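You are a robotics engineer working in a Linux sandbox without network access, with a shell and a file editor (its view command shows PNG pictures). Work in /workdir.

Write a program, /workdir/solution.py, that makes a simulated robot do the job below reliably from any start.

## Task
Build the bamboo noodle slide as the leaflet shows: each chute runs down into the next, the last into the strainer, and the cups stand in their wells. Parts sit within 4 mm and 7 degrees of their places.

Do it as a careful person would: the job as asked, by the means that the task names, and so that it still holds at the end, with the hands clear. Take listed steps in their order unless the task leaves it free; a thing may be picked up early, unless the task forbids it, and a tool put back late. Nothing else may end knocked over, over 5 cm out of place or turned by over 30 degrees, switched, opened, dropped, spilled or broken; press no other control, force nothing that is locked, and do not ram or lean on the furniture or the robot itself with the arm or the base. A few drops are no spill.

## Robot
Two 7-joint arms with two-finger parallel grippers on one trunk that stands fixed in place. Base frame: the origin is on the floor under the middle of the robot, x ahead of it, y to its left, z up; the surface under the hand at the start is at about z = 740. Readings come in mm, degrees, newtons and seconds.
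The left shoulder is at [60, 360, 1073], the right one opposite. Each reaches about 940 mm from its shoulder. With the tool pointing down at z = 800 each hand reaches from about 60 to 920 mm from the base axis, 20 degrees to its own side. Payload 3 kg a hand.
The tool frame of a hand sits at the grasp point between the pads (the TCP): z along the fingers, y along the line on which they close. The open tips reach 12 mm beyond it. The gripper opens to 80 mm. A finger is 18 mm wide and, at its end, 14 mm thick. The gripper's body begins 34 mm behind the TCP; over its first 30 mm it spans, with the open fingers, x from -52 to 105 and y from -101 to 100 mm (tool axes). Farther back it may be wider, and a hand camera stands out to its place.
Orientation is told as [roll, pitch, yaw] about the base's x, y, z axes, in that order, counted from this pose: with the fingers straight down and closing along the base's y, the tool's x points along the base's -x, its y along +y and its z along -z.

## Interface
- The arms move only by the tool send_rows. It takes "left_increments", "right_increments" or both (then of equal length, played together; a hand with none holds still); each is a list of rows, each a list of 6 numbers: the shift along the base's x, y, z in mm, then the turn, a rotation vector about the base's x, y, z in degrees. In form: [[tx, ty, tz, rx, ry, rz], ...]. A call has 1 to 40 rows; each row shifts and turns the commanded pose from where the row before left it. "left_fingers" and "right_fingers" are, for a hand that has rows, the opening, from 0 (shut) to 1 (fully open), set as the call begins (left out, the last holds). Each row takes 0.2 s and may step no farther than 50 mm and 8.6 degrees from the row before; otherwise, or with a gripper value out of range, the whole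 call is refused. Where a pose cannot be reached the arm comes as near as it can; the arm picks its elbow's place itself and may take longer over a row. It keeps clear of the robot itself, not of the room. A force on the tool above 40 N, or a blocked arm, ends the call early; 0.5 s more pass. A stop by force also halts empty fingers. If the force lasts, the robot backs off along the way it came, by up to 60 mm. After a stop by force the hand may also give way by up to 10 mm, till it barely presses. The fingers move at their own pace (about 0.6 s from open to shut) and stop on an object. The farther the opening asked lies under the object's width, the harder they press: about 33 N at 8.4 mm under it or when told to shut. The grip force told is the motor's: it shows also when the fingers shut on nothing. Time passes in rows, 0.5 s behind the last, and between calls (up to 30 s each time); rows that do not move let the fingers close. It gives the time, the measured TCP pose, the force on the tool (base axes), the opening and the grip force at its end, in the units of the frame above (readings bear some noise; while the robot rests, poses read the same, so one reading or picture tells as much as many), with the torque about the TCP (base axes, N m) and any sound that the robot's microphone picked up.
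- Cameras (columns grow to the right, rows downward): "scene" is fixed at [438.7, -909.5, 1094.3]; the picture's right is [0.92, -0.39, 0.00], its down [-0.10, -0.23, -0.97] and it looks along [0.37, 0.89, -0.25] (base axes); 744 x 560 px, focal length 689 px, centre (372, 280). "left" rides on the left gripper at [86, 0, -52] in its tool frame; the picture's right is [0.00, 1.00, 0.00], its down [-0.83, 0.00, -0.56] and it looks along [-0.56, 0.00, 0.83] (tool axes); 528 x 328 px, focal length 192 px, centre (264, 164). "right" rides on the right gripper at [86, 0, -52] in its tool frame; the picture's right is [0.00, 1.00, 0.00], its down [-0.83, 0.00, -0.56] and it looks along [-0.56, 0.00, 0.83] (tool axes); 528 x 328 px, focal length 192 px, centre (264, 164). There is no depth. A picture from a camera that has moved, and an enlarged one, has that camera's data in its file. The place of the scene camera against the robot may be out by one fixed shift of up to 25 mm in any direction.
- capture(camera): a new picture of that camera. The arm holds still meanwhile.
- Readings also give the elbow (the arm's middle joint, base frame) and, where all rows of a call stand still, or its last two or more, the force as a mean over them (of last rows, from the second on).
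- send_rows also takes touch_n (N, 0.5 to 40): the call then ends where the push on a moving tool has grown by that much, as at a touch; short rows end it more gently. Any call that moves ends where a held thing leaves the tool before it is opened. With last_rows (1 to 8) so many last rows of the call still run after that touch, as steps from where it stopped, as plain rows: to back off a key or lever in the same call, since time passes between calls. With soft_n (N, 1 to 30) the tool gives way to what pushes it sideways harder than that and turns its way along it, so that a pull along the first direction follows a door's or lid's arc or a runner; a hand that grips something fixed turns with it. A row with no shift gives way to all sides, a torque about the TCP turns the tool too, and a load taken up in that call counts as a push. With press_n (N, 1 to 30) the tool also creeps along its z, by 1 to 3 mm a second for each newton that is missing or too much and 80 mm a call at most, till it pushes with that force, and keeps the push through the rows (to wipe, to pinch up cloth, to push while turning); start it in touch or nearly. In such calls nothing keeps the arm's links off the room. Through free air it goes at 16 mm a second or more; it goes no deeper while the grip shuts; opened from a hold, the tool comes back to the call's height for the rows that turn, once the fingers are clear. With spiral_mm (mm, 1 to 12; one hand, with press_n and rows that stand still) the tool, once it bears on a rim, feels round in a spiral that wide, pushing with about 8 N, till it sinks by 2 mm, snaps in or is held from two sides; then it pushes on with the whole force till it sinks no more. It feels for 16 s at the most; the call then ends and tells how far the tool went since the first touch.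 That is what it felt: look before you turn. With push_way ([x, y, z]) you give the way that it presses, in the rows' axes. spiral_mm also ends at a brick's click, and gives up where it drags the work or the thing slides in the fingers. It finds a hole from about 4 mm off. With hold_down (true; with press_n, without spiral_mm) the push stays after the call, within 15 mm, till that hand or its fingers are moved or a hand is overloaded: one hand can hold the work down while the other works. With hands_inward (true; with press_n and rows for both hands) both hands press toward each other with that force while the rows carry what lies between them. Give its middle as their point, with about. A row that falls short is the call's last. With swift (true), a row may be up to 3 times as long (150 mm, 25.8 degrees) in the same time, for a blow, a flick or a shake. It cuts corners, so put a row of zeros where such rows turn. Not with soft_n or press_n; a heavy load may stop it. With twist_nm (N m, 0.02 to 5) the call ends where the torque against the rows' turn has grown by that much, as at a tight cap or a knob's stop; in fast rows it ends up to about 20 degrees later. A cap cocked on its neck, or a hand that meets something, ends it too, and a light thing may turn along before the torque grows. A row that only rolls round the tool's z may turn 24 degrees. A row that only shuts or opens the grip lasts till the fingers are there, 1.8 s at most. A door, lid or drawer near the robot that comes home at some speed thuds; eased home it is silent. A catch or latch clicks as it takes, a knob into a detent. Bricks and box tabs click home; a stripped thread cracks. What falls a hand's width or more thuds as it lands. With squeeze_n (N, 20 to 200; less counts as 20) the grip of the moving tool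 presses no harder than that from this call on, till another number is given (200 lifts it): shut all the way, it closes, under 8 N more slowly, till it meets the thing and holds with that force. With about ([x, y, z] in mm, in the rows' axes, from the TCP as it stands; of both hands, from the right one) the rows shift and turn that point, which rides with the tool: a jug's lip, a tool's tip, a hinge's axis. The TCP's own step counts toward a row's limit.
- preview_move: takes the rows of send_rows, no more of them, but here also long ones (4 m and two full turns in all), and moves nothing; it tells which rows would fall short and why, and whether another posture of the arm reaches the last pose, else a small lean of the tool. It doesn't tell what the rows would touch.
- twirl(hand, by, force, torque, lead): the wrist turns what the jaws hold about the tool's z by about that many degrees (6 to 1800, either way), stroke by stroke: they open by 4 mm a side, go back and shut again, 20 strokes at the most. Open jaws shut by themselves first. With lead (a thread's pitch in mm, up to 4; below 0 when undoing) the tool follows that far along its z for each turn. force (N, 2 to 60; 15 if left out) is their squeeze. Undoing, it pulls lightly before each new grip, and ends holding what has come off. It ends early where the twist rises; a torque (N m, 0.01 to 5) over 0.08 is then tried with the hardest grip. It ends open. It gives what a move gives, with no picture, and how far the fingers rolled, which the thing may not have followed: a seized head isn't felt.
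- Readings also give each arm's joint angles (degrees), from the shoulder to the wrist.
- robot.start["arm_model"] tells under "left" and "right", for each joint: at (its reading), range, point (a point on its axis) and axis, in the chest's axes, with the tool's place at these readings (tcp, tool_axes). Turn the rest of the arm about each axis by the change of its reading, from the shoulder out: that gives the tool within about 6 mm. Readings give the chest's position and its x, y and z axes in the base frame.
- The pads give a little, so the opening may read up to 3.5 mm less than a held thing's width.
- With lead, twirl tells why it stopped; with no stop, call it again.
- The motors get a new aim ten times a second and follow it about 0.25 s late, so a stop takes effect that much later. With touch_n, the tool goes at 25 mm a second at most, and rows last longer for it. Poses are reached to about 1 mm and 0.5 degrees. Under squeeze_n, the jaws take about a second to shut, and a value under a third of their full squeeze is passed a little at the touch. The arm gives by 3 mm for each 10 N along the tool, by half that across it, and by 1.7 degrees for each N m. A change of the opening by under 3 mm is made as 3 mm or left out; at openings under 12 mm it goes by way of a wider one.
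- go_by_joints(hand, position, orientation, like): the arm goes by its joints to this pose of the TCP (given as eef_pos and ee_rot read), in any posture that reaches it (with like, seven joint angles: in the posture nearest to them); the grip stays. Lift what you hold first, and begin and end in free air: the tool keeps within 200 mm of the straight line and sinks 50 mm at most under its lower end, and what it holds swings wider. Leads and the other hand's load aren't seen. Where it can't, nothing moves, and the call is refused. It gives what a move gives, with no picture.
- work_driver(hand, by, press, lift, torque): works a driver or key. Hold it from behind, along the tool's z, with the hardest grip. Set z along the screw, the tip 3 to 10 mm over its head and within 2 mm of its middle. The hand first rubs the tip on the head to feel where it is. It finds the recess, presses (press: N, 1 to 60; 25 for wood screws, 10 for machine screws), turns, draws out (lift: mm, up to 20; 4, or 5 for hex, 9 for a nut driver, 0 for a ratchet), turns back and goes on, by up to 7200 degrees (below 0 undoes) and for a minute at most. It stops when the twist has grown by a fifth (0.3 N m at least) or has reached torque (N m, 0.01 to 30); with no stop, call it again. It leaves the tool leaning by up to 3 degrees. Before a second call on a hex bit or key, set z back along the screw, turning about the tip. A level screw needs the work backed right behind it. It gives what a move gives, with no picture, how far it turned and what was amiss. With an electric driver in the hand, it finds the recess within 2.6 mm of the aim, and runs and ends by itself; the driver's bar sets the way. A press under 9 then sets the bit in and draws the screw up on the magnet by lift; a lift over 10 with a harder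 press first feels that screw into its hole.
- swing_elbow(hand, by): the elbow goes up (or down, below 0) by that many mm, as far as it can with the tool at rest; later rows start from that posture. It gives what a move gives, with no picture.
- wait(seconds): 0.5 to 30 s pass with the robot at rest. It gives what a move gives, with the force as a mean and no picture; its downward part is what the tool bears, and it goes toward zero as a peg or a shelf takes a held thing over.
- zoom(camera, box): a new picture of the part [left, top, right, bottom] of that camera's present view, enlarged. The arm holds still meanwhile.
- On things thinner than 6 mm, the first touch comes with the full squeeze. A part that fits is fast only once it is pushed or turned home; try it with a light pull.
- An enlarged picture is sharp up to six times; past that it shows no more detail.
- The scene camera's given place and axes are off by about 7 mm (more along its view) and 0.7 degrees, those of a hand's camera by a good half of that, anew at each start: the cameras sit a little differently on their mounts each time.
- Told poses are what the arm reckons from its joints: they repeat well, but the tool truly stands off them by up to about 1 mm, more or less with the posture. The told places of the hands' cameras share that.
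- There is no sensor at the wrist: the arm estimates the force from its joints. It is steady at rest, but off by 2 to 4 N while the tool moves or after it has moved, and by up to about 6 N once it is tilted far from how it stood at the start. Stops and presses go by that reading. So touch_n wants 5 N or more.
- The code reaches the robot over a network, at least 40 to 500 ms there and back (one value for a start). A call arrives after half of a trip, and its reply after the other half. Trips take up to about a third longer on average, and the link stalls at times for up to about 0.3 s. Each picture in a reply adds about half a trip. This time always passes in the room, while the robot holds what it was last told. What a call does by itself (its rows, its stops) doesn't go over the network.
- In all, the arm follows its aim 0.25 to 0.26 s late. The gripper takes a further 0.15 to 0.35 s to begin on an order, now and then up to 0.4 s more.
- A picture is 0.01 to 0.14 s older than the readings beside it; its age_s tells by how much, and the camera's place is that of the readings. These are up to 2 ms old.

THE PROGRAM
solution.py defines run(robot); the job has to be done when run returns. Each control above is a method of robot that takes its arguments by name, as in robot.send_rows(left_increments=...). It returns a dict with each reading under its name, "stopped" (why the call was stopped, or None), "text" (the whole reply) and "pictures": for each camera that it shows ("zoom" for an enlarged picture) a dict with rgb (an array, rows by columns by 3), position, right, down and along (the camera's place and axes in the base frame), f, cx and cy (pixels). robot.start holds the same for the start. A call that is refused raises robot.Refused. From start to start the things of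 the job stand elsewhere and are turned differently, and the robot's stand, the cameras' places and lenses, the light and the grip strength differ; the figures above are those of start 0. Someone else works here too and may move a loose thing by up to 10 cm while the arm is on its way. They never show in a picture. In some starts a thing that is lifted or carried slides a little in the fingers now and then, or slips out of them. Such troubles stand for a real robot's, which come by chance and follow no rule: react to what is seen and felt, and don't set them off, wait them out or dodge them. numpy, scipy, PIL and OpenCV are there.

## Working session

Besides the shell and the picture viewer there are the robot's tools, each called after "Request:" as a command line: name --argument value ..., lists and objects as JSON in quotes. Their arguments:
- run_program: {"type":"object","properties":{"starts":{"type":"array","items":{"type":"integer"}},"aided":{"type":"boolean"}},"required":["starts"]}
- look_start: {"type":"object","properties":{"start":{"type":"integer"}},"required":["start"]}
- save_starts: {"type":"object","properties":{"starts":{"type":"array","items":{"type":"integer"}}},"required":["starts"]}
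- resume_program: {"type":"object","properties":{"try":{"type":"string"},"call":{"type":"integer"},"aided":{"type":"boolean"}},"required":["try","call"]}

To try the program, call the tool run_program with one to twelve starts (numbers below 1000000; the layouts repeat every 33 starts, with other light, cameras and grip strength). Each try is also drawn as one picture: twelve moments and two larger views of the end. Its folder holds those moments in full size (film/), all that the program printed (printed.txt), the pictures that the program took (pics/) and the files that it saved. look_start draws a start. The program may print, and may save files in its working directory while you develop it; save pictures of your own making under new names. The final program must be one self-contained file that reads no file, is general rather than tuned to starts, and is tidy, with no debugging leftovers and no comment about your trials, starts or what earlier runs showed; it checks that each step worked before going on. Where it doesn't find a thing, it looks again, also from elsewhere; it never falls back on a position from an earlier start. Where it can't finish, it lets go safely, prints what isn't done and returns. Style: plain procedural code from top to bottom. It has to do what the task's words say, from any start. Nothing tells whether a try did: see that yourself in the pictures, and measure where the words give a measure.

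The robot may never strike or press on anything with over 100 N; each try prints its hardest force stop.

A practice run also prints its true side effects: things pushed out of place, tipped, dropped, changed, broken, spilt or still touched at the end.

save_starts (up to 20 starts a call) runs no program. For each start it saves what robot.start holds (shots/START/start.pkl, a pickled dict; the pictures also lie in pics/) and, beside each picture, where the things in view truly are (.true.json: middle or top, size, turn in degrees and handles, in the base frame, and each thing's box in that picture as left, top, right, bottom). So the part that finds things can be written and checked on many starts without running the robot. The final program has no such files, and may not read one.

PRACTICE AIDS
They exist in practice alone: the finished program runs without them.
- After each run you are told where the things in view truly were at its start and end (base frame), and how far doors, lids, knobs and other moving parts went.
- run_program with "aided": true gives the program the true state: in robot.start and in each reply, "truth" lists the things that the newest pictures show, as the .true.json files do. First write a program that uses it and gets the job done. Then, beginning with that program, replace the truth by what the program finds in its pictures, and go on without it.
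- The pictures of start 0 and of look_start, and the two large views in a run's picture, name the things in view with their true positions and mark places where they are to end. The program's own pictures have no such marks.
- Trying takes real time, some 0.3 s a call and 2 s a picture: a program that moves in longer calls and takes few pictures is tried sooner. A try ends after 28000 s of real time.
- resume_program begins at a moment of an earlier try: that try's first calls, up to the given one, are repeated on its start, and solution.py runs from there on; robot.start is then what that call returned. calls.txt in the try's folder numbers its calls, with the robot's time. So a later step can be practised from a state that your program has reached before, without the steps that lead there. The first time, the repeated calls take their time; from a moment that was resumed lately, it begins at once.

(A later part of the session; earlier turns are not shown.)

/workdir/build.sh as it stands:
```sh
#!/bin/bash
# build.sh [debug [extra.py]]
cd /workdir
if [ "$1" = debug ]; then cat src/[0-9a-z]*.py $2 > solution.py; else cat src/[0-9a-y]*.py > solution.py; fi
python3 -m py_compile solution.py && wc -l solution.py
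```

Request:
run_program --starts '[34,45,49,50,51,52,68,71]' --aided true

```text
start 34: the program ran to its end; ended at 1376 s after 756 calls; force stops 0; side effects: none; picture: runs/017_start34/film.png
truly, at the start (base frame, mm): noodle slide board middle [794.0, -16.0, 759.0], turned -91.0 degrees; shortest bamboo post middle [720.0, 252.0, 769.0], turned -85.0 degrees; short bamboo post middle [760.0, 313.0, 790.0], turned -129.0 degrees; medium bamboo post middle [828.0, 227.0, 812.0], turned -85.0 degrees; tall bamboo post middle [851.0, 369.0, 833.0], turned -64.0 degrees; tallest bamboo post middle [865.0, 292.0, 855.0], turned -78.0 degrees; bamboo chute middle [605.0, -284.0, 765.0], turned -92.0 degrees; bamboo chute middle [692.0, -307.0, 765.0], turned 92.0 degrees; bamboo chute middle [766.0, -353.0, 765.0], turned -90.0 degrees; bamboo chute middle [860.0, -329.0, 765.0], turned 85.0 degrees; bamboo water spout middle [615.0, -143.0, 773.0], turned -101.0 degrees; wooden tub middle [625.0, 250.0, 762.0], turned -88.0 degrees; red strainer middle [704.0, 451.0, 765.0], turned -118.0 degrees; dipping cup middle [635.0, 131.0, 764.0], turned -108.0 degrees; dipping cup middle [584.0, 43.0, 764.0], turned -74.0 degrees; dipping cup middle [602.0, -44.0, 764.0], turned -78.0 degrees
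truly, at the end (base frame, mm): noodle slide board middle [794.0, -16.0, 759.0], turned -91.0 degrees; shortest bamboo post middle [736.0, -114.0, 791.0], turned -1.0 degrees; short bamboo post middle [808.0, -160.0, 812.0], turned -91.0 degrees; medium bamboo post middle [857.0, -84.0, 834.0], turned -91.0 degrees; tall bamboo post middle [858.0, 36.0, 855.0], turned -90.0 degrees; tallest bamboo post middle [859.0, 136.0, 877.0], turned -91.0 degrees; bamboo chute middle [858.0, 37.0, 958.0], turned -91.0 degrees; bamboo chute middle [809.0, -160.0, 872.0], turned 179.0 degrees; bamboo chute middle [857.0, -82.0, 915.0], turned -91.0 degrees; bamboo chute middle [736.0, -115.0, 829.0], turned 89.0 degrees; bamboo water spout middle [859.0, 122.0, 1009.0], turned -91.0 degrees; wooden tub middle [752.0, -19.0, 776.0], turned -88.0 degrees; red strainer middle [751.0, -19.0, 791.0], turned -119.0 degrees; dipping cup middle [735.0, 68.0, 778.0], turned -108.0 degrees; dipping cup middle [795.0, 102.0, 778.0], turned -100.0 degrees; dipping cup middle [736.0, 138.0, 778.0], turned -109.0 degrees
The noodle slide is built.

start 45: the program ran to its end; ended at 1156 s after 695 calls; force stops 0; side effects: none; picture: runs/017_start45/film.png
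truly, at the start (base frame, mm): noodle slide board middle [769.0, -11.0, 759.0], turned -91.0 degrees; shortest bamboo post middle [810.0, 229.0, 769.0], turned -77.0 degrees; short bamboo post middle [730.0, 346.0, 790.0], turned -87.0 degrees; medium bamboo post middle [892.0, 222.0, 812.0], turned -76.0 degrees; tall bamboo post middle [756.0, 403.0, 833.0], turned -90.0 degrees; tallest bamboo post middle [837.0, 293.0, 855.0], turned -93.0 degrees; bamboo chute middle [601.0, -340.0, 765.0], turned -99.0 degrees; bamboo chute middle [682.0, -344.0, 765.0], turned 91.0 degrees; bamboo chute middle [760.0, -332.0, 765.0], turned -90.0 degrees; bamboo chute middle [825.0, -338.0, 765.0], turned 91.0 degrees; bamboo water spout middle [587.0, -120.0, 773.0], turned -94.0 degrees; wooden tub middle [636.0, 251.0, 762.0], turned -88.0 degrees; red strainer middle [627.0, 394.0, 765.0], turned -96.0 degrees; dipping cup middle [604.0, 147.0, 764.0], turned -85.0 degrees; dipping cup middle [615.0, 70.0, 764.0], turned -86.0 degrees; dipping cup middle [604.0, -27.0, 764.0], turned -106.0 degrees
truly, at the end (base frame, mm): noodle slide board middle [769.0, -11.0, 759.0], turned -91.0 degrees; shortest bamboo post middle [711.0, -108.0, 791.0], turned 179.0 degrees; short bamboo post middle [782.0, -155.0, 812.0], turned -1.0 degrees; medium bamboo post middle [832.0, -79.0, 834.0], turned 179.0 degrees; tall bamboo post middle [834.0, 41.0, 855.0], turned -91.0 degrees; tallest bamboo post middle [836.0, 141.0, 877.0], turned -91.0 degrees; bamboo chute middle [783.0, -154.0, 872.0], turned 179.0 degrees; bamboo chute middle [711.0, -109.0, 829.0], turned 89.0 degrees; bamboo chute middle [831.0, -77.0, 915.0], turned -92.0 degrees; bamboo chute middle [834.0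, 43.0, 958.0], turned -91.0 degrees; bamboo water spout middle [836.0, 126.0, 1009.0], turned -92.0 degrees; wooden tub middle [727.0, -13.0, 776.0], turned -90.0 degrees; red strainer middle [727.0, -13.0, 791.0], turned -97.0 degrees; dipping cup middle [772.0, 107.0, 778.0], turned -86.0 degrees; dipping cup middle [711.0, 74.0, 778.0], turned -88.0 degrees; dipping cup middle [712.0, 143.0, 778.0], turned -107.0 degrees
The noodle slide is built.

start 49: the program ran to its end; ended at 1041 s after 514 calls; force stops 0; side effects: none; picture: runs/017_start49/film.png
truly, at the start (base frame, mm): noodle slide board middle [761.0, -6.0, 759.0], turned -92.0 degrees; shortest bamboo post middle [715.0, 251.0, 769.0], turned -102.0 degrees; short bamboo post middle [807.0, 319.0, 790.0], turned -102.0 degrees; medium bamboo post middle [783.0, 233.0, 812.0], turned -74.0 degrees; tall bamboo post middle [797.0, 394.0, 833.0], turned -69.0 degrees; tallest bamboo post middle [857.0, 253.0, 855.0], turned -45.0 degrees; bamboo chute middle [582.0, -324.0, 765.0], turned -91.0 degrees; bamboo chute middle [674.0, -352.0, 765.0], turned 78.0 degrees; bamboo chute middle [763.0, -309.0, 765.0], turned -91.0 degrees; bamboo chute middle [840.0, -313.0, 765.0], turned 80.0 degrees; bamboo water spout middle [592.0, -150.0, 773.0], turned -103.0 degrees; wooden tub middle [616.0, 263.0, 762.0], turned -98.0 degrees; red strainer middle [635.0, 404.0, 765.0], turned -80.0 degrees; dipping cup middle [593.0, 153.0, 764.0], turned -94.0 degrees; dipping cup middle [596.0, 64.0, 764.0], turned -64.0 degrees; dipping cup middle [584.0, -56.0, 764.0], turned -97.0 degrees
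truly, at the end (base frame, mm): noodle slide board middle [761.0, -6.0, 759.0], turned -92.0 degrees; shortest bamboo post middle [701.0, -102.0, 791.0], turned -92.0 degrees; short bamboo post middle [771.0, -150.0, 812.0], turned 178.0 degrees; medium bamboo post middle [822.0, -75.0, 834.0], turned 178.0 degrees; tall bamboo post middle [827.0, 45.0, 855.0], turned -92.0 degrees; tallest bamboo post middle [831.0, 144.0, 877.0], turned -93.0 degrees; bamboo chute middle [772.0, -150.0, 872.0], turned 178.0 degrees; bamboo chute middle [701.0, -104.0, 829.0], turned 88.0 degrees; bamboo chute middle [822.0, -74.0, 915.0], turned -92.0 degrees; bamboo chute middle [827.0, 46.0, 958.0], turned -93.0 degrees; bamboo water spout middle [830.0, 130.0, 1009.0], turned -93.0 degrees; wooden tub middle [719.0, -8.0, 776.0], turned -100.0 degrees; red strainer middle [719.0, -8.0, 791.0], turned -82.0 degrees; dipping cup middle [704.0, 79.0, 778.0], turned -96.0 degrees; dipping cup middle [706.0, 149.0, 778.0], turned -96.0 degrees; dipping cup middle [766.0, 112.0, 778.0], turned -100.0 degrees
The noodle slide is built.

start 50: the program ran to its end; ended at 1315 s after 670 calls; force stops 0; side effects: none; picture: runs/017_start50/film.png
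truly, at the start (base frame, mm): noodle slide board middle [789.0, -7.0, 759.0], turned -93.0 degrees; shortest bamboo post middle [738.0, 255.0, 769.0], turned -107.0 degrees; short bamboo post middle [786.0, 332.0, 790.0], turned -100.0 degrees; medium bamboo post middle [800.0, 233.0, 812.0], turned -75.0 degrees; tall bamboo post middle [737.0, 393.0, 833.0], turned -103.0 degrees; tallest bamboo post middle [853.0, 303.0, 855.0], turned -118.0 degrees; bamboo chute middle [593.0, -296.0, 765.0], turned -89.0 degrees; bamboo chute middle [667.0, -323.0, 765.0], turned 99.0 degrees; bamboo chute middle [746.0, -323.0, 765.0], turned -96.0 degrees; bamboo chute middle [869.0, -334.0, 765.0], turned 86.0 degrees; bamboo water spout middle [595.0, -161.0, 773.0], turned -91.0 degrees; wooden tub middle [606.0, 247.0, 762.0], turned -90.0 degrees; red strainer middle [629.0, 420.0, 765.0], turned -101.0 degrees; dipping cup middle [625.0, 145.0, 764.0], turned -81.0 degrees; dipping cup middle [590.0, 50.0, 764.0], turned -78.0 degrees; dipping cup middle [613.0, -53.0, 764.0], turned -110.0 degrees
truly, at the end (base frame, mm): noodle slide board middle [789.0, -7.0, 759.0], turned -93.0 degrees; shortest bamboo post middle [727.0, -103.0, 791.0], turned -93.0 degrees; short bamboo post middle [797.0, -152.0, 812.0], turned 176.0 degrees; medium bamboo post middle [849.0, -77.0, 834.0], turned -93.0 degrees; tall bamboo post middle [855.0, 42.0, 855.0], turned 178.0 degrees; tallest bamboo post middle [860.0, 143.0, 877.0], turned -93.0 degrees; bamboo chute middle [849.0, -76.0, 915.0], turned -93.0 degrees; bamboo chute middle [728.0, -104.0, 829.0], turned 87.0 degrees; bamboo chute middle [798.0, -152.0, 872.0], turned 177.0 degrees; bamboo chute middle [855.0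, 44.0, 958.0], turned -93.0 degrees; bamboo water spout middle [859.0, 129.0, 1009.0], turned -93.0 degrees; wooden tub middle [747.0, -10.0, 776.0], turned -94.0 degrees; red strainer middle [747.0, -9.0, 791.0], turned -104.0 degrees; dipping cup middle [734.0, 80.0, 778.0], turned -85.0 degrees; dipping cup middle [795.0, 110.0, 778.0], turned 2.0 degrees; dipping cup middle [737.0, 147.0, 778.0], turned -67.0 degrees
The noodle slide is built.

start 51: the program ran to its end; ended at 805 s after 495 calls; force stops 0; side effects: none; picture: runs/017_start51/film.png
truly, at the start (base frame, mm): noodle slide board middle [751.0, -16.0, 759.0], turned -93.0 degrees; shortest bamboo post middle [742.0, 251.0, 769.0], turned -93.0 degrees; short bamboo post middle [747.0, 334.0, 790.0], turned -87.0 degrees; medium bamboo post middle [827.0, 218.0, 812.0], turned -115.0 degrees; tall bamboo post middle [830.0, 331.0, 833.0], turned -59.0 degrees; tallest bamboo post middle [955.0, 180.0, 855.0], turned -74.0 degrees; bamboo chute middle [604.0, -355.0, 765.0], turned -98.0 degrees; bamboo chute middle [678.0, -306.0, 765.0], turned 88.0 degrees; bamboo chute middle [755.0, -305.0, 765.0], turned -89.0 degrees; bamboo chute middle [904.0, -322.0, 765.0], turned 74.0 degrees; bamboo water spout middle [582.0, -140.0, 773.0], turned -102.0 degrees; wooden tub middle [623.0, 264.0, 762.0], turned -98.0 degrees; red strainer middle [636.0, 424.0, 765.0], turned -91.0 degrees; dipping cup middle [584.0, 125.0, 764.0], turned -81.0 degrees; dipping cup middle [581.0, 33.0, 764.0], turned -97.0 degrees; dipping cup middle [598.0, -40.0, 764.0], turned -90.0 degrees
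truly, at the end (base frame, mm): noodle slide board middle [751.0, -16.0, 759.0], turned -93.0 degrees; shortest bamboo post middle [689.0, -111.0, 791.0], turned -93.0 degrees; short bamboo post middle [759.0, -160.0, 812.0], turned 177.0 degrees; medium bamboo post middle [811.0, -86.0, 834.0], turned 177.0 degrees; tall bamboo post middle [817.0, 34.0, 855.0], turned -93.0 degrees; tallest bamboo post middle [822.0, 134.0, 877.0], turned -3.0 degrees; bamboo chute middle [811.0, -85.0, 915.0], turned -93.0 degrees; bamboo chute middle [761.0, -160.0, 872.0], turned 177.0 degrees; bamboo chute middle [689.0, -112.0, 829.0], turned 87.0 degrees; bamboo chute middle [817.0, 35.0, 958.0], turned -93.0 degrees; bamboo water spout middle [822.0, 119.0, 1009.0], turned -93.0 degrees; wooden tub middle [708.0, -18.0, 776.0], turned -102.0 degrees; red strainer middle [709.0, -18.0, 791.0], turned -82.0 degrees; dipping cup middle [695.0, 70.0, 778.0], turned -84.0 degrees; dipping cup middle [757.0, 102.0, 778.0], turned -71.0 degrees; dipping cup middle [699.0, 139.0, 778.0], turned -126.0 degrees
The noodle slide is built.

start 52: the program ran to its end; ended at 1529 s after 726 calls; force stops 0; side effects: none; picture: runs/017_start52/film.png
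truly, at the start (base frame, mm): noodle slide board middle [759.0, 1.0, 759.0], turned -90.0 degrees; shortest bamboo post middle [722.0, 233.0, 769.0], turned -81.0 degrees; short bamboo post middle [727.0, 307.0, 790.0], turned -91.0 degrees; medium bamboo post middle [824.0, 272.0, 812.0], turned -57.0 degrees; tall bamboo post middle [797.0, 383.0, 833.0], turned -84.0 degrees; tallest bamboo post middle [891.0, 330.0, 855.0], turned -103.0 degrees; bamboo chute middle [583.0, -308.0, 765.0], turned -81.0 degrees; bamboo chute middle [682.0, -295.0, 765.0], turned 91.0 degrees; bamboo chute middle [752.0, -353.0, 765.0], turned -90.0 degrees; bamboo chute middle [863.0, -314.0, 765.0], turned 117.0 degrees; bamboo water spout middle [595.0, -173.0, 773.0], turned -82.0 degrees; wooden tub middle [636.0, 267.0, 762.0], turned -89.0 degrees; red strainer middle [620.0, 389.0, 765.0], turned -85.0 degrees; dipping cup middle [585.0, 158.0, 764.0], turned -109.0 degrees; dipping cup middle [593.0, 43.0, 764.0], turned -117.0 degrees; dipping cup middle [574.0, -43.0, 764.0], turned -90.0 degrees
truly, at the end (base frame, mm): noodle slide board middle [759.0, 1.0, 759.0], turned -90.0 degrees; shortest bamboo post middle [703.0, -98.0, 791.0], turned -90.0 degrees; short bamboo post middle [775.0, -143.0, 812.0], turned -91.0 degrees; medium bamboo post middle [822.0, -66.0, 834.0], turned -90.0 degrees; tall bamboo post middle [823.0, 53.0, 855.0], turned -90.0 degrees; tallest bamboo post middle [822.0, 154.0, 877.0], turned 180.0 degrees; bamboo chute middle [703.0, -99.0, 829.0], turned 90.0 degrees; bamboo chute middle [823.0, -65.0, 915.0], turned -92.0 degrees; bamboo chute middle [823.0, 54.0, 958.0], turned -90.0 degrees; bamboo chute middle [776.0, -143.0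, 872.0], turned -180.0 degrees; bamboo water spout middle [822.0, 139.0, 1009.0], turned -90.0 degrees; wooden tub middle [717.0, -3.0, 776.0], turned -88.0 degrees; red strainer middle [716.0, -4.0, 791.0], turned -84.0 degrees; dipping cup middle [698.0, 153.0, 778.0], turned -108.0 degrees; dipping cup middle [699.0, 84.0, 778.0], turned -116.0 degrees; dipping cup middle [759.0, 118.0, 778.0], turned -27.0 degrees
The noodle slide is built.

start 68: the program ran to its end; ended at 1225 s after 715 calls; force stops 0; side effects: none; picture: runs/017_start68/film.png
truly, at the start (base frame, mm): noodle slide board middle [781.0, -2.0, 759.0], turned -91.0 degrees; shortest bamboo post middle [747.0, 231.0, 769.0], turned -104.0 degrees; short bamboo post middle [753.0, 295.0, 790.0], turned -93.0 degrees; medium bamboo post middle [846.0, 242.0, 812.0], turned -76.0 degrees; tall bamboo post middle [723.0, 383.0, 833.0], turned -53.0 degrees; tallest bamboo post middle [901.0, 242.0, 855.0], turned -82.0 degrees; bamboo chute middle [586.0, -356.0, 765.0], turned -83.0 degrees; bamboo chute middle [672.0, -304.0, 765.0], turned 85.0 degrees; bamboo chute middle [740.0, -311.0, 765.0], turned -91.0 degrees; bamboo chute middle [944.0, -206.0, 765.0], turned 91.0 degrees; bamboo water spout middle [592.0, -135.0, 773.0], turned -97.0 degrees; wooden tub middle [635.0, 266.0, 762.0], turned -95.0 degrees; red strainer middle [608.0, 417.0, 765.0], turned -89.0 degrees; dipping cup middle [587.0, 158.0, 764.0], turned -109.0 degrees; dipping cup middle [609.0, 39.0, 764.0], turned -94.0 degrees; dipping cup middle [592.0, -37.0, 764.0], turned -81.0 degrees
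truly, at the end (base frame, mm): noodle slide board middle [781.0, -2.0, 759.0], turned -91.0 degrees; shortest bamboo post middle [723.0, -100.0, 791.0], turned 179.0 degrees; short bamboo post middle [794.0, -147.0, 812.0], turned -91.0 degrees; medium bamboo post middle [843.0, -70.0, 834.0], turned -91.0 degrees; tall bamboo post middle [845.0, 49.0, 855.0], turned -91.0 degrees; tallest bamboo post middle [847.0, 149.0, 877.0], turned -91.0 degrees; bamboo chute middle [843.0, -69.0, 915.0], turned -91.0 degrees; bamboo chute middle [723.0, -101.0, 829.0], turned 88.0 degrees; bamboo chute middle [795.0, -147.0, 872.0], turned 179.0 degrees; bamboo chute middle [845.0, 50.0, 958.0], turned -91.0 degrees; bamboo water spout middle [847.0, 135.0, 1009.0], turned -91.0 degrees; wooden tub middle [738.0, -6.0, 776.0], turned -98.0 degrees; red strainer middle [738.0, -5.0, 791.0], turned -92.0 degrees; dipping cup middle [722.0, 82.0, 778.0], turned -110.0 degrees; dipping cup middle [783.0, 115.0, 778.0], turned -95.0 degrees; dipping cup middle [723.0, 151.0, 778.0], turned -146.0 degrees
The noodle slide is built.

start 71: the program ran to its end; ended at 1997 s after 941 calls; force stops 0; side effects: none; picture: runs/017_start71/film.png
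truly, at the start (base frame, mm): noodle slide board middle [798.0, -5.0, 759.0], turned -94.0 degrees; shortest bamboo post middle [731.0, 225.0, 769.0], turned -97.0 degrees; short bamboo post middle [784.0, 315.0, 790.0], turned -121.0 degrees; medium bamboo post middle [788.0, 246.0, 812.0], turned -93.0 degrees; tall bamboo post middle [844.0, 414.0, 833.0], turned -119.0 degrees; tallest bamboo post middle [878.0, 249.0, 855.0], turned -100.0 degrees; bamboo chute middle [594.0, -322.0, 765.0], turned -74.0 degrees; bamboo chute middle [686.0, -308.0, 765.0], turned 91.0 degrees; bamboo chute middle [760.0, -308.0, 765.0], turned -93.0 degrees; bamboo chute middle [828.0, -289.0, 765.0], turned 85.0 degrees; bamboo water spout middle [632.0, -132.0, 773.0], turned -90.0 degrees; wooden tub middle [633.0, 261.0, 762.0], turned -91.0 degrees; red strainer middle [692.0, 393.0, 765.0], turned -86.0 degrees; dipping cup middle [620.0, 152.0, 764.0], turned -97.0 degrees; dipping cup middle [604.0, 56.0, 764.0], turned -94.0 degrees; dipping cup middle [632.0, -35.0, 764.0], turned -87.0 degrees
truly, at the end (base frame, mm): noodle slide board middle [798.0, -5.0, 759.0], turned -94.0 degrees; shortest bamboo post middle [735.0, -100.0, 791.0], turned 176.0 degrees; short bamboo post middle [805.0, -150.0, 812.0], turned 176.0 degrees; medium bamboo post middle [857.0, -76.0, 834.0], turned 176.0 degrees; tall bamboo post middle [865.0, 43.0, 855.0], turned 176.0 degrees; tallest bamboo post middle [872.0, 143.0, 877.0], turned -94.0 degrees; bamboo chute middle [735.0, -101.0, 829.0], turned 86.0 degrees; bamboo chute middle [806.0, -150.0, 872.0], turned 177.0 degrees; bamboo chute middle [858.0, -75.0, 915.0], turned -93.0 degrees; bamboo chute middle [865.0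, 44.0, 958.0], turned -93.0 degrees; bamboo water spout middle [871.0, 129.0, 1009.0], turned -94.0 degrees; wooden tub middle [756.0, -6.0, 776.0], turned -95.0 degrees; red strainer middle [756.0, -7.0, 791.0], turned -89.0 degrees; dipping cup middle [744.0, 82.0, 778.0], turned -102.0 degrees; dipping cup middle [806.0, 113.0, 778.0], turned -97.0 degrees; dipping cup middle [747.0, 151.0, 778.0], turned -30.0 degrees
The noodle slide is built.
```

```bash
cd /workdir; cp -r src keep/src_v8; for s in 34 45 49 50 51 52 68 71; do echo == $s; ./py story.py 017_start$s; done
```

```text
== 34
49 l tub; 103 l strainer; 138 l cup 1; 169 l cup 2 DROP[583 43 32 ] take! search ex; 216 l cup 2; 248 l cup 3; 276 l post 1 w33 c1 (719,252,740)>(620,-35,739) DROP[646 183 26 ] search ex; 336 l post 1 w33 c14 (646,211,758~)>(620,-55,756~); 430 r post 1 w33 c9 (621,-55,758~)>(620,0,739); 478 r post 1; 514 l post 2 w33 c0 (758,312,740)>(640,-35,739) DROP[732 285 31 ] search ex; 564 l post 2 w33 c9 (747,300,756~)>(640,-35,739); 638 r post 2; 672 l post 3 DROP[824 49 88 ] search ex; 717 l post 3 w33 c0 (839,61,762)>(640,-35,739); 768 r post 3; 806 l post 4 DROP[848 367 33 ] take! search ex; 861 l post 4; 898 l post 5; 938 r chute 1 DROP[ 779 -281 97 ] search maplost maplost ex; 993 r chute w33 c14 (751,-361,757~)>(664,141,756~) maplost approach! search ex; 1065 r chute w33 c14 (751,-361,757~)>(664,141,756~); 1130 r chute w4 c9 (664,141,757~)>(640,0,739); 1165 r chute w43 c0 (809,-256,742)>(620,175,739); 1204 r chute 1; 1232 r chute 2; 1259 r chute 3; 1300 l chute 4; 1333 l spout; 1368 inspect;  1375  END real 1711 cpu 301
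== 45
49 l tub; 101 l strainer; 132 l cup 1; 158 l cup 2; 185 l cup 3; 212 l post 1 w33 c1 (808,229,740)>(620,35,739); 257 r post 1 DROP[621 33 32 ] take! search ex; 311 r post 1; 355 l post 2 w33 c0 (729,345,740)>(620,-35,739); 393 r post 2 DROP[ 726 -118 103 ] search maplost ex; 458 l post 2 w33 c0 (657,-99,754~)>(620,-35,739); 493 r post 2; 531 l post 3; 564 l post 4; 594 l post 5; 636 r chute 1 DROP[ 710 -108 96 ] search ex ex maplost ex; 724 r chute w43 c1 (711,-109,813)>(620,35,739); 754 r chute 1; 780 r chute 2; 809 r chute 3; 842 r chute w43 c4 (825,-336,739)>(620,35,739); 889 l chute 4; 918 l spout DROP[ 578 -106 32 ] take! search ex; 1007 r spout w33 c6 (599,-131,766~)>(621,-280,765~) search ex; 1069 r spout w51 c5 (624,-286,766~)>(600,-35,739); 1118 l spout; 1148 inspect;  1155  END real 1454 cpu 175
== 49
64 l tub; 124 l strainer; 165 l cup 1; 202 l cup 2; 237 l cup 3; 272 l post 1; 315 l post 4 w33 c1 (797,394,740)>(600,-35,740); 356 l post 2 w33 c0 (807,318,740)>(620,35,740); 404 r post 2 DROP[651 22 99 ] search ex; 474 r post 2; 530 l post 3; 568 l post 4; 602 l post 5; 647 r chute 1; 681 r chute 2; 720 r chute 3; 760 r chute w43 c5 (840,-311,739)>(600,35,740) DROP[ 647 -220 164 ] search maplost ex; 848 l spout w51 c0 (587,-128,739)>(600,35,740); 892 r chute w4 c3 (643,-161,755~)>(640,-245,740); 944 r chute 4; 994 l spout; 1033 inspect;  1040  END real 1220 cpu 95
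== 50
58 l tub; 115 l strainer; 156 l cup 1; 190 l cup 2 DROP[732 74 92 ] search ex; 281 r cup w47 c5 (652,28,788~)>(600,151,767~) search ex; 364 l cup w51 c1 (600,152,761~)>(640,70,740) maplost search; 424 l cup 2; 458 l cup 3; 490 l post 1 w33 c5 (737,254,740)>(620,-35,740); 538 r post 1; 576 l post 5 w33 c2 (852,302,740)>(640,-35,740); 615 l post 2 w33 c0 (785,331,740)>(600,35,740); 661 r post 2; 712 l post 3 w33 c0 (799,232,740)>(600,35,740); 751 r post 3; 798 l post 4 DROP[786 249 75 ] search ex; 851 l post 4; 892 l post 5; 936 r chute 1 DROP[ 665 -322 33 ] take! search ex; 995 r chute 1; 1036 r chute 2; 1071 r chute 3; 1107 r chute w4 c6 (868,-332,740)>(620,0,740); 1160 l chute 4; 1198 l spout DROP[ 594 -148 33 ] take! search ex; 1262 l spout; 1308 inspect;  1314  END real 1545 cpu 167
== 51
52 l tub; 109 l strainer DROP[666 246 62 ] search ex; 166 l strainer; 202 l cup 1; 233 l cup 2; 264 l cup 3 DROP[602 4 66 ] search ex; 316 l cup w51 c0 (600,-17,738)>(600,0,740); 351 l cup 3; 379 l post 1; 413 l post 2; 452 l post 3; 484 l post 4; 513 l post 5; 576 r chute 1; 614 r chute 2; 645 r chute 3; 680 r chute w4 c5 (903,-321,740)>(640,245,740); 729 l chute 4; 761 l spout; 796 inspect;   805  END real 1020 cpu 80
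== 52
63 l tub; 123 l strainer; 168 l cup 1 SLIP search ex ex; 258 l cup 1; 298 l cup 2 DROP[760 114 86 ] search; 345 l cup 3; 380 l post 1; 419 l post 2 DROP[751 110 97 ] search ex; 491 l strainer w15 c0 (717,-2,766)>(640,280,739); 548 r tub w4 c1 (716,-2,754)>(640,-455,739); 607 l post 2 w33 c12 (727,78,779~)>(640,369,756~) search ex; 690 l post 2 w33 c6 (635,369,756~)>(600,-35,739); 760 r tub; 811 l strainer; 858 r post 2; 906 l post 3; 944 l post 4; 982 l post 5 DROP[846 263 23 ] search ex; 1052 r post 5 w33 c6 (837,278,757~)>(600,-35,739); 1106 l post 5; 1155 r chute 1; 1196 r chute 2; 1231 r chute 3 SLIP search ex; 1286 r chute 3 DROP[821 -66 170 ] search; 1343 r chute 4; 1399 l spout SLIP take! search ex; 1463 l spout; 1517 inspect;  1527  END real 1711 cpu 142
== 68
51 l tub DROP[635 265 31 ] take! search ex; 123 l tub; 156 l strainer DROP[607 416 33 ] take! search ex; 208 l strainer; 243 l cup 1; 273 l cup 2; 302 l cup 3 DROP[638 150 47 ] search ex; 356 l cup 3; 391 l post 1 w33 c2 (746,230,740)>(620,35,740); 435 r post 1 DROP[655 -95 75 ] search ex; 489 r post 1; 536 l post 2 w33 c0 (751,294,740)>(620,-35,740); 577 r post 2 DROP[619 -34 31 ] take! search ex; 632 r post 2; 681 l post 3; 711 l post 4; 744 l post 5 DROP[900 241 32 ] take! search ex; 794 l post 5; 846 r chute 1 DROP[ 671 -303 33 ] take! search ex; 898 r chute 1 SLIP take! search ex; 957 r chute 1; 995 r chute w4 c12 (943,-205,740)>(620,105,740); 1044 r chute 2; 1072 r chute 3; 1117 l chute w4 c6 (620,106,740)>(620,35,740); 1149 l chute 4; 1181 l spout; 1217 inspect;  1225  END real 1459 cpu 148
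== 71
63 l tub; 123 l strainer; 168 l cup 1; 205 l cup 2; 240 l cup 3; 275 l post 1 w33 c4 (730,224,740)>(600,-35,740); 326 r post 1 DROP[600 -35 32 ] take! search ex; 390 r post 1; 442 l post 2 w33 c2 (782,314,740)>(640,-35,740); 488 r post 2; 534 l post 3; 572 l post 4; 611 l post 5 DROP[865 212 45 ] search ex; 664 l post 5; 724 r chute 1; 763 r chute 2; 804 r chute 3 DROP[ 759 -310 32 ] take! search ex; 863 r chute w4 c3 (827,-288,740)>(640,35,740); 915 r chute w43 c0 (804,-150,847)>(640,210,740) DROP[ 804 -150 139 ] take! search maplost ex ex; 1027 r chute w43 c0 (814,-151,856)>(620,210,740) search ex; 1102 r post 2 w33 c0 (805,-150,762)>(600,-210,740) DROP[ 773 -232 120 ] search ex; 1174 SWEEP search ex; 1239 SWEEP search ex; 1306 r post 2 w33 c11 (736,-231,756~)>(584,-209,757~); 1363 r post 2 w33 c5 (585,-209,757~)>(640,-245,740); 1410 r chute w4 c6 (771,-315,754~)>(640,-315,740) approach! search ex; 1454 r chute w33 c12 (766,-314,757~)>(638,-325,756~); 1520 r chute w4 c7 (638,-324,757~)>(640,-315,740); 1580 r post 2; 1616 r chute 2; 1659 r chute 3; 1718 l chute w4 c6 (640,35,740)>(640,35,740); 1757 l chute 4; 1799 l spout DROP[711 59 134 ] search ex; 1878 r spout w51 c5 (660,9,766~)>(600,-35,740); 1944 l spout; 1984 inspect;  1995  END real 2257 cpu 247
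```

```bash
cd /workdir && ./build.sh debug
```

```text
2037 solution.py
```

Request:
run_program --starts '[66,69,72,73,75,76,77,83]' --aided true

```text
start 66: the program ran to its end; ended at 771 s after 425 calls; force stops 0; side effects: none; picture: runs/018_start66/film.png
truly, at the start (base frame, mm): noodle slide board middle [754.0, -25.0, 759.0], turned -91.0 degrees; shortest bamboo post middle [783.0, 271.0, 769.0], turned -129.0 degrees; short bamboo post middle [873.0, 291.0, 790.0], turned -63.0 degrees; medium bamboo post middle [823.0, 208.0, 812.0], turned -98.0 degrees; tall bamboo post middle [759.0, 371.0, 833.0], turned -52.0 degrees; tallest bamboo post middle [938.0, 209.0, 855.0], turned -72.0 degrees; bamboo chute middle [591.0, -306.0, 765.0], turned -74.0 degrees; bamboo chute middle [677.0, -309.0, 765.0], turned 85.0 degrees; bamboo chute middle [768.0, -337.0, 765.0], turned -91.0 degrees; bamboo chute middle [887.0, -327.0, 765.0], turned 88.0 degrees; bamboo water spout middle [593.0, -137.0, 773.0], turned -108.0 degrees; wooden tub middle [604.0, 257.0, 762.0], turned -86.0 degrees; red strainer middle [664.0, 415.0, 765.0], turned -91.0 degrees; dipping cup middle [604.0, 148.0, 764.0], turned -95.0 degrees; dipping cup middle [591.0, 70.0, 764.0], turned -92.0 degrees; dipping cup middle [599.0, -4.0, 764.0], turned -93.0 degrees
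truly, at the end (base frame, mm): noodle slide board middle [754.0, -25.0, 759.0], turned -91.0 degrees; shortest bamboo post middle [697.0, -124.0, 791.0], turned -1.0 degrees; short bamboo post middle [769.0, -169.0, 812.0], turned -90.0 degrees; medium bamboo post middle [817.0, -93.0, 834.0], turned 179.0 degrees; tall bamboo post middle [818.0, 27.0, 855.0], turned -90.0 degrees; tallest bamboo post middle [819.0, 127.0, 877.0], turned -91.0 degrees; bamboo chute middle [697.0, -125.0, 829.0], turned 89.0 degrees; bamboo chute middle [817.0, -91.0, 915.0], turned -90.0 degrees; bamboo chute middle [770.0, -169.0, 872.0], turned 180.0 degrees; bamboo chute middle [818.0, 28.0, 958.0], turned -90.0 degrees; bamboo water spout middle [819.0, 113.0, 1009.0], turned -91.0 degrees; wooden tub middle [712.0, -29.0, 776.0], turned -86.0 degrees; red strainer middle [713.0, -29.0, 791.0], turned -91.0 degrees; dipping cup middle [696.0, 127.0, 778.0], turned -110.0 degrees; dipping cup middle [695.0, 58.0, 778.0], turned -92.0 degrees; dipping cup middle [755.0, 93.0, 778.0], turned -93.0 degrees
The noodle slide is built.

start 69: the program ran to its end; ended at 558 s after 355 calls; force stops 0; side effects: none; picture: runs/018_start69/film.png
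truly, at the start (base frame, mm): noodle slide board middle [764.0, -8.0, 759.0], turned -96.0 degrees; shortest bamboo post middle [720.0, 238.0, 769.0], turned -102.0 degrees; short bamboo post middle [739.0, 309.0, 790.0], turned -124.0 degrees; medium bamboo post middle [835.0, 267.0, 812.0], turned -96.0 degrees; tall bamboo post middle [740.0, 376.0, 833.0], turned -104.0 degrees; tallest bamboo post middle [855.0, 338.0, 855.0], turned -49.0 degrees; bamboo chute middle [601.0, -290.0, 765.0], turned -94.0 degrees; bamboo chute middle [684.0, -335.0, 765.0], turned 84.0 degrees; bamboo chute middle [762.0, -305.0, 765.0], turned -99.0 degrees; bamboo chute middle [845.0, -337.0, 765.0], turned 89.0 degrees; bamboo water spout middle [592.0, -137.0, 773.0], turned -101.0 degrees; wooden tub middle [622.0, 260.0, 762.0], turned -90.0 degrees; red strainer middle [626.0, 401.0, 765.0], turned -64.0 degrees; dipping cup middle [598.0, 154.0, 764.0], turned -79.0 degrees; dipping cup middle [590.0, 45.0, 764.0], turned -102.0 degrees; dipping cup middle [588.0, -34.0, 764.0], turned -84.0 degrees
truly, at the end (base frame, mm): noodle slide board middle [764.0, -8.0, 759.0], turned -96.0 degrees; shortest bamboo post middle [697.0, -100.0, 791.0], turned -96.0 degrees; short bamboo post middle [764.0, -153.0, 812.0], turned 174.0 degrees; medium bamboo post middle [820.0, -81.0, 834.0], turned 174.0 degrees; tall bamboo post middle [833.0, 38.0, 855.0], turned -96.0 degrees; tallest bamboo post middle [844.0, 137.0, 877.0], turned -96.0 degrees; bamboo chute middle [765.0, -152.0, 872.0], turned 174.0 degrees; bamboo chute middle [820.0, -80.0, 915.0], turned -96.0 degrees; bamboo chute middle [833.0, 39.0, 958.0], turned -97.0 degrees; bamboo chute middle [698.0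, -101.0, 829.0], turned 84.0 degrees; bamboo water spout middle [843.0, 123.0, 1009.0], turned -97.0 degrees; wooden tub middle [721.0, -7.0, 776.0], turned -95.0 degrees; red strainer middle [722.0, -8.0, 791.0], turned -70.0 degrees; dipping cup middle [714.0, 82.0, 778.0], turned -85.0 degrees; dipping cup middle [721.0, 151.0, 778.0], turned -124.0 degrees; dipping cup middle [777.0, 111.0, 778.0], turned -90.0 degrees
The noodle slide is built.

start 72: the program ran to its end; ended at 808 s after 437 calls; force stops 0; side effects: none; picture: runs/018_start72/film.png
truly, at the start (base frame, mm): noodle slide board middle [784.0, -21.0, 759.0], turned -87.0 degrees; shortest bamboo post middle [730.0, 274.0, 769.0], turned -77.0 degrees; short bamboo post middle [740.0, 330.0, 790.0], turned -87.0 degrees; medium bamboo post middle [804.0, 219.0, 812.0], turned -104.0 degrees; tall bamboo post middle [857.0, 403.0, 833.0], turned -58.0 degrees; tallest bamboo post middle [847.0, 291.0, 855.0], turned -109.0 degrees; bamboo chute middle [601.0, -355.0, 765.0], turned -82.0 degrees; bamboo chute middle [677.0, -324.0, 765.0], turned 94.0 degrees; bamboo chute middle [752.0, -342.0, 765.0], turned -85.0 degrees; bamboo chute middle [863.0, -307.0, 765.0], turned 83.0 degrees; bamboo water spout middle [601.0, -152.0, 773.0], turned -87.0 degrees; wooden tub middle [621.0, 271.0, 762.0], turned -86.0 degrees; red strainer middle [661.0, 446.0, 765.0], turned -89.0 degrees; dipping cup middle [603.0, 166.0, 764.0], turned -86.0 degrees; dipping cup middle [597.0, 48.0, 764.0], turned -82.0 degrees; dipping cup middle [615.0, -53.0, 764.0], turned -81.0 degrees
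truly, at the end (base frame, mm): noodle slide board middle [784.0, -21.0, 759.0], turned -87.0 degrees; shortest bamboo post middle [733.0, -123.0, 791.0], turned 3.0 degrees; short bamboo post middle [808.0, -164.0, 812.0], turned -86.0 degrees; medium bamboo post middle [851.0, -84.0, 834.0], turned -176.0 degrees; tall bamboo post middle [845.0, 35.0, 855.0], turned -87.0 degrees; tallest bamboo post middle [839.0, 135.0, 877.0], turned -87.0 degrees; bamboo chute middle [852.0, -83.0, 915.0], turned -87.0 degrees; bamboo chute middle [734.0, -124.0, 829.0], turned 94.0 degrees; bamboo chute middle [809.0, -164.0, 872.0], turned -176.0 degrees; bamboo chute middle [845.0, 36.0, 958.0], turned -87.0 degrees; bamboo water spout middle [840.0, 121.0, 1009.0], turned -87.0 degrees; wooden tub middle [743.0, -27.0, 776.0], turned -82.0 degrees; red strainer middle [742.0, -27.0, 791.0], turned -87.0 degrees; dipping cup middle [778.0, 96.0, 778.0], turned -83.0 degrees; dipping cup middle [720.0, 58.0, 778.0], turned -79.0 degrees; dipping cup middle [717.0, 128.0, 778.0], turned -32.0 degrees
The noodle slide is built.

start 73: the program ran to its end; ended at 728 s after 443 calls; force stops 0; side effects: none; picture: runs/018_start73/film.png
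truly, at the start (base frame, mm): noodle slide board middle [778.0, -7.0, 759.0], turned -88.0 degrees; shortest bamboo post middle [765.0, 232.0, 769.0], turned -117.0 degrees; short bamboo post middle [724.0, 318.0, 790.0], turned -126.0 degrees; medium bamboo post middle [851.0, 264.0, 812.0], turned -77.0 degrees; tall bamboo post middle [803.0, 386.0, 833.0], turned -61.0 degrees; tallest bamboo post middle [921.0, 258.0, 855.0], turned -100.0 degrees; bamboo chute middle [610.0, -295.0, 765.0], turned -94.0 degrees; bamboo chute middle [684.0, -327.0, 765.0], turned 91.0 degrees; bamboo chute middle [750.0, -315.0, 765.0], turned -90.0 degrees; bamboo chute middle [858.0, -323.0, 765.0], turned 74.0 degrees; bamboo water spout middle [617.0, -146.0, 773.0], turned -108.0 degrees; wooden tub middle [610.0, 261.0, 762.0], turned -100.0 degrees; red strainer middle [656.0, 443.0, 765.0], turned -106.0 degrees; dipping cup middle [607.0, 131.0, 764.0], turned -101.0 degrees; dipping cup middle [597.0, 39.0, 764.0], turned -114.0 degrees; dipping cup middle [586.0, -50.0, 764.0], turned -92.0 degrees
truly, at the end (base frame, mm): noodle slide board middle [778.0, -7.0, 759.0], turned -88.0 degrees; shortest bamboo post middle [726.0, -108.0, 791.0], turned -88.0 degrees; short bamboo post middle [800.0, -150.0, 812.0], turned -88.0 degrees; medium bamboo post middle [845.0, -71.0, 834.0], turned -177.0 degrees; tall bamboo post middle [839.0, 49.0, 855.0], turned -88.0 degrees; tallest bamboo post middle [835.0, 148.0, 877.0], turned -87.0 degrees; bamboo chute middle [801.0, -150.0, 872.0], turned -177.0 degrees; bamboo chute middle [845.0, -70.0, 915.0], turned -87.0 degrees; bamboo chute middle [839.0, 50.0, 958.0], turned -87.0 degrees; bamboo chute middle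 [726.0, -109.0, 829.0], turned 93.0 degrees; bamboo water spout middle [836.0, 134.0, 1009.0], turned -88.0 degrees; wooden tub middle [736.0, -13.0, 776.0], turned -98.0 degrees; red strainer middle [735.0, -13.0, 791.0], turned -103.0 degrees; dipping cup middle [773.0, 111.0, 778.0], turned -99.0 degrees; dipping cup middle [715.0, 73.0, 778.0], turned -112.0 degrees; dipping cup middle [712.0, 142.0, 778.0], turned -104.0 degrees
The noodle slide is built.

start 75: the program ran to its end; ended at 572 s after 374 calls; force stops 0; side effects: none; picture: runs/018_start75/film.png
truly, at the start (base frame, mm): noodle slide board middle [756.0, -10.0, 759.0], turned -86.0 degrees; shortest bamboo post middle [709.0, 241.0, 769.0], turned -114.0 degrees; short bamboo post middle [757.0, 305.0, 790.0], turned -67.0 degrees; medium bamboo post middle [879.0, 236.0, 812.0], turned -71.0 degrees; tall bamboo post middle [824.0, 335.0, 833.0], turned -102.0 degrees; tallest bamboo post middle [892.0, 338.0, 855.0], turned -62.0 degrees; bamboo chute middle [586.0, -287.0, 765.0], turned -97.0 degrees; bamboo chute middle [676.0, -310.0, 765.0], turned 94.0 degrees; bamboo chute middle [765.0, -298.0, 765.0], turned -96.0 degrees; bamboo chute middle [837.0, -333.0, 765.0], turned 86.0 degrees; bamboo water spout middle [587.0, -133.0, 773.0], turned -93.0 degrees; wooden tub middle [607.0, 255.0, 762.0], turned -91.0 degrees; red strainer middle [614.0, 416.0, 765.0], turned -109.0 degrees; dipping cup middle [584.0, 133.0, 764.0], turned -106.0 degrees; dipping cup middle [597.0, 50.0, 764.0], turned -98.0 degrees; dipping cup middle [600.0, -37.0, 764.0], turned -90.0 degrees
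truly, at the end (base frame, mm): noodle slide board middle [756.0, -10.0, 759.0], turned -86.0 degrees; shortest bamboo post middle [706.0, -113.0, 791.0], turned -177.0 degrees; short bamboo post middle [781.0, -153.0, 812.0], turned -176.0 degrees; medium bamboo post middle [824.0, -74.0, 834.0], turned -176.0 degrees; tall bamboo post middle [817.0, 47.0, 855.0], turned -86.0 degrees; tallest bamboo post middle [810.0, 146.0, 877.0], turned -87.0 degrees; bamboo chute middle [782.0, -153.0, 872.0], turned -176.0 degrees; bamboo chute middle [707.0, -114.0, 829.0], turned 93.0 degrees; bamboo chute middle [824.0, -72.0, 915.0], turned -86.0 degrees; bamboo chute middle [817.0, 48.0, 958.0], turned -87.0 degrees; bamboo water spout middle [811.0, 132.0, 1009.0], turned -86.0 degrees; wooden tub middle [714.0, -17.0, 776.0], turned -87.0 degrees; red strainer middle [714.0, -17.0, 791.0], turned -106.0 degrees; dipping cup middle [692.0, 68.0, 778.0], turned -103.0 degrees; dipping cup middle [686.0, 138.0, 778.0], turned -111.0 degrees; dipping cup middle [749.0, 108.0, 778.0], turned -86.0 degrees
The noodle slide is built.

start 76: the program ran to its end; ended at 738 s after 423 calls; force stops 0; side effects: none; picture: runs/018_start76/film.png
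truly, at the start (base frame, mm): noodle slide board middle [774.0, -10.0, 759.0], turned -89.0 degrees; shortest bamboo post middle [759.0, 245.0, 769.0], turned -127.0 degrees; short bamboo post middle [821.0, 227.0, 790.0], turned -64.0 degrees; medium bamboo post middle [914.0, 175.0, 812.0], turned -115.0 degrees; tall bamboo post middle [806.0, 375.0, 833.0], turned -121.0 degrees; tallest bamboo post middle [884.0, 284.0, 855.0], turned -97.0 degrees; bamboo chute middle [615.0, -343.0, 765.0], turned -89.0 degrees; bamboo chute middle [688.0, -294.0, 765.0], turned 86.0 degrees; bamboo chute middle [772.0, -304.0, 765.0], turned -93.0 degrees; bamboo chute middle [860.0, -293.0, 765.0], turned 76.0 degrees; bamboo water spout middle [602.0, -162.0, 773.0], turned -93.0 degrees; wooden tub middle [633.0, 263.0, 762.0], turned -93.0 degrees; red strainer middle [678.0, 424.0, 765.0], turned -86.0 degrees; dipping cup middle [616.0, 165.0, 764.0], turned -85.0 degrees; dipping cup middle [599.0, 39.0, 764.0], turned -70.0 degrees; dipping cup middle [619.0, -56.0, 764.0], turned -80.0 degrees
truly, at the end (base frame, mm): noodle slide board middle [774.0, -10.0, 759.0], turned -89.0 degrees; shortest bamboo post middle [719.0, -109.0, 791.0], turned -89.0 degrees; short bamboo post middle [792.0, -153.0, 812.0], turned -89.0 degrees; medium bamboo post middle [839.0, -76.0, 834.0], turned -179.0 degrees; tall bamboo post middle [837.0, 45.0, 855.0], turned -89.0 degrees; tallest bamboo post middle [835.0, 144.0, 877.0], turned -89.0 degrees; bamboo chute middle [794.0, -153.0, 872.0], turned -179.0 degrees; bamboo chute middle [719.0, -111.0, 829.0], turned 91.0 degrees; bamboo chute middle [839.0, -74.0, 915.0], turned -89.0 degrees; bamboo chute middle [837.0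, 46.0, 958.0], turned -89.0 degrees; bamboo water spout middle [835.0, 130.0, 1009.0], turned -88.0 degrees; wooden tub middle [732.0, -14.0, 776.0], turned -92.0 degrees; red strainer middle [732.0, -14.0, 791.0], turned -85.0 degrees; dipping cup middle [711.0, 142.0, 778.0], turned -100.0 degrees; dipping cup middle [712.0, 72.0, 778.0], turned -69.0 degrees; dipping cup middle [771.0, 108.0, 778.0], turned -79.0 degrees
The noodle slide is built.

start 77: the program ran to its end; ended at 783 s after 442 calls; force stops 0; side effects: none; picture: runs/018_start77/film.png
truly, at the start (base frame, mm): noodle slide board middle [781.0, -11.0, 759.0], turned -87.0 degrees; shortest bamboo post middle [731.0, 236.0, 769.0], turned -93.0 degrees; short bamboo post middle [872.0, 247.0, 790.0], turned -100.0 degrees; medium bamboo post middle [782.0, 251.0, 812.0], turned -94.0 degrees; tall bamboo post middle [709.0, 289.0, 833.0], turned -80.0 degrees; tallest bamboo post middle [933.0, 291.0, 855.0], turned -80.0 degrees; bamboo chute middle [605.0, -311.0, 765.0], turned -82.0 degrees; bamboo chute middle [692.0, -308.0, 765.0], turned 93.0 degrees; bamboo chute middle [768.0, -328.0, 765.0], turned -90.0 degrees; bamboo chute middle [851.0, -332.0, 765.0], turned 105.0 degrees; bamboo water spout middle [605.0, -170.0, 773.0], turned -94.0 degrees; wooden tub middle [602.0, 258.0, 762.0], turned -92.0 degrees; red strainer middle [680.0, 414.0, 765.0], turned -127.0 degrees; dipping cup middle [612.0, 159.0, 764.0], turned -94.0 degrees; dipping cup middle [582.0, 31.0, 764.0], turned -88.0 degrees; dipping cup middle [605.0, -41.0, 764.0], turned -93.0 degrees
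truly, at the end (base frame, mm): noodle slide board middle [781.0, -11.0, 759.0], turned -87.0 degrees; shortest bamboo post middle [729.0, -113.0, 791.0], turned 93.0 degrees; short bamboo post middle [803.0, -155.0, 812.0], turned -87.0 degrees; medium bamboo post middle [847.0, -75.0, 834.0], turned -87.0 degrees; tall bamboo post middle [842.0, 45.0, 855.0], turned -87.0 degrees; tallest bamboo post middle [837.0, 145.0, 877.0], turned -88.0 degrees; bamboo chute middle [804.0, -154.0, 872.0], turned -177.0 degrees; bamboo chute middle [729.0, -114.0, 829.0], turned 93.0 degrees; bamboo chute middle [847.0, -74.0, 915.0], turned -87.0 degrees; bamboo chute middle [841.0, 46.0, 958.0], turned -87.0 degrees; bamboo water spout middle [837.0, 131.0, 1009.0], turned -87.0 degrees; wooden tub middle [738.0, -18.0, 776.0], turned -90.0 degrees; red strainer middle [739.0, -17.0, 791.0], turned -127.0 degrees; dipping cup middle [717.0, 70.0, 778.0], turned -91.0 degrees; dipping cup middle [775.0, 106.0, 778.0], turned -85.0 degrees; dipping cup middle [713.0, 138.0, 778.0], turned -120.0 degrees
The noodle slide is built.

start 83: the program ran to its end; ended at 817 s after 482 calls; force stops 0; side effects: none; picture: runs/018_start83/film.png
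truly, at the start (base frame, mm): noodle slide board middle [789.0, -7.0, 759.0], turned -93.0 degrees; shortest bamboo post middle [738.0, 255.0, 769.0], turned -107.0 degrees; short bamboo post middle [786.0, 332.0, 790.0], turned -100.0 degrees; medium bamboo post middle [800.0, 233.0, 812.0], turned -75.0 degrees; tall bamboo post middle [737.0, 393.0, 833.0], turned -103.0 degrees; tallest bamboo post middle [853.0, 303.0, 855.0], turned -118.0 degrees; bamboo chute middle [593.0, -296.0, 765.0], turned -89.0 degrees; bamboo chute middle [667.0, -323.0, 765.0], turned 99.0 degrees; bamboo chute middle [746.0, -323.0, 765.0], turned -96.0 degrees; bamboo chute middle [869.0, -334.0, 765.0], turned 86.0 degrees; bamboo water spout middle [595.0, -161.0, 773.0], turned -91.0 degrees; wooden tub middle [606.0, 247.0, 762.0], turned -90.0 degrees; red strainer middle [629.0, 420.0, 765.0], turned -101.0 degrees; dipping cup middle [625.0, 145.0, 764.0], turned -81.0 degrees; dipping cup middle [590.0, 50.0, 764.0], turned -78.0 degrees; dipping cup middle [613.0, -53.0, 764.0], turned -110.0 degrees
truly, at the end (base frame, mm): noodle slide board middle [789.0, -7.0, 759.0], turned -93.0 degrees; shortest bamboo post middle [727.0, -103.0, 791.0], turned -93.0 degrees; short bamboo post middle [797.0, -152.0, 812.0], turned -93.0 degrees; medium bamboo post middle [849.0, -77.0, 834.0], turned -92.0 degrees; tall bamboo post middle [855.0, 42.0, 855.0], turned 177.0 degrees; tallest bamboo post middle [861.0, 142.0, 877.0], turned -93.0 degrees; bamboo chute middle [849.0, -76.0, 915.0], turned -93.0 degrees; bamboo chute middle [727.0, -104.0, 829.0], turned 87.0 degrees; bamboo chute middle [798.0, -152.0, 872.0], turned 178.0 degrees; bamboo chute middle [855.0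, 44.0, 958.0], turned -93.0 degrees; bamboo water spout middle [860.0, 128.0, 1009.0], turned -94.0 degrees; wooden tub middle [746.0, -10.0, 776.0], turned -93.0 degrees; red strainer middle [746.0, -8.0, 791.0], turned -104.0 degrees; dipping cup middle [733.0, 79.0, 778.0], turned -84.0 degrees; dipping cup middle [796.0, 111.0, 778.0], turned -80.0 degrees; dipping cup middle [738.0, 148.0, 778.0], turned -146.0 degrees
The noodle slide is built.
```

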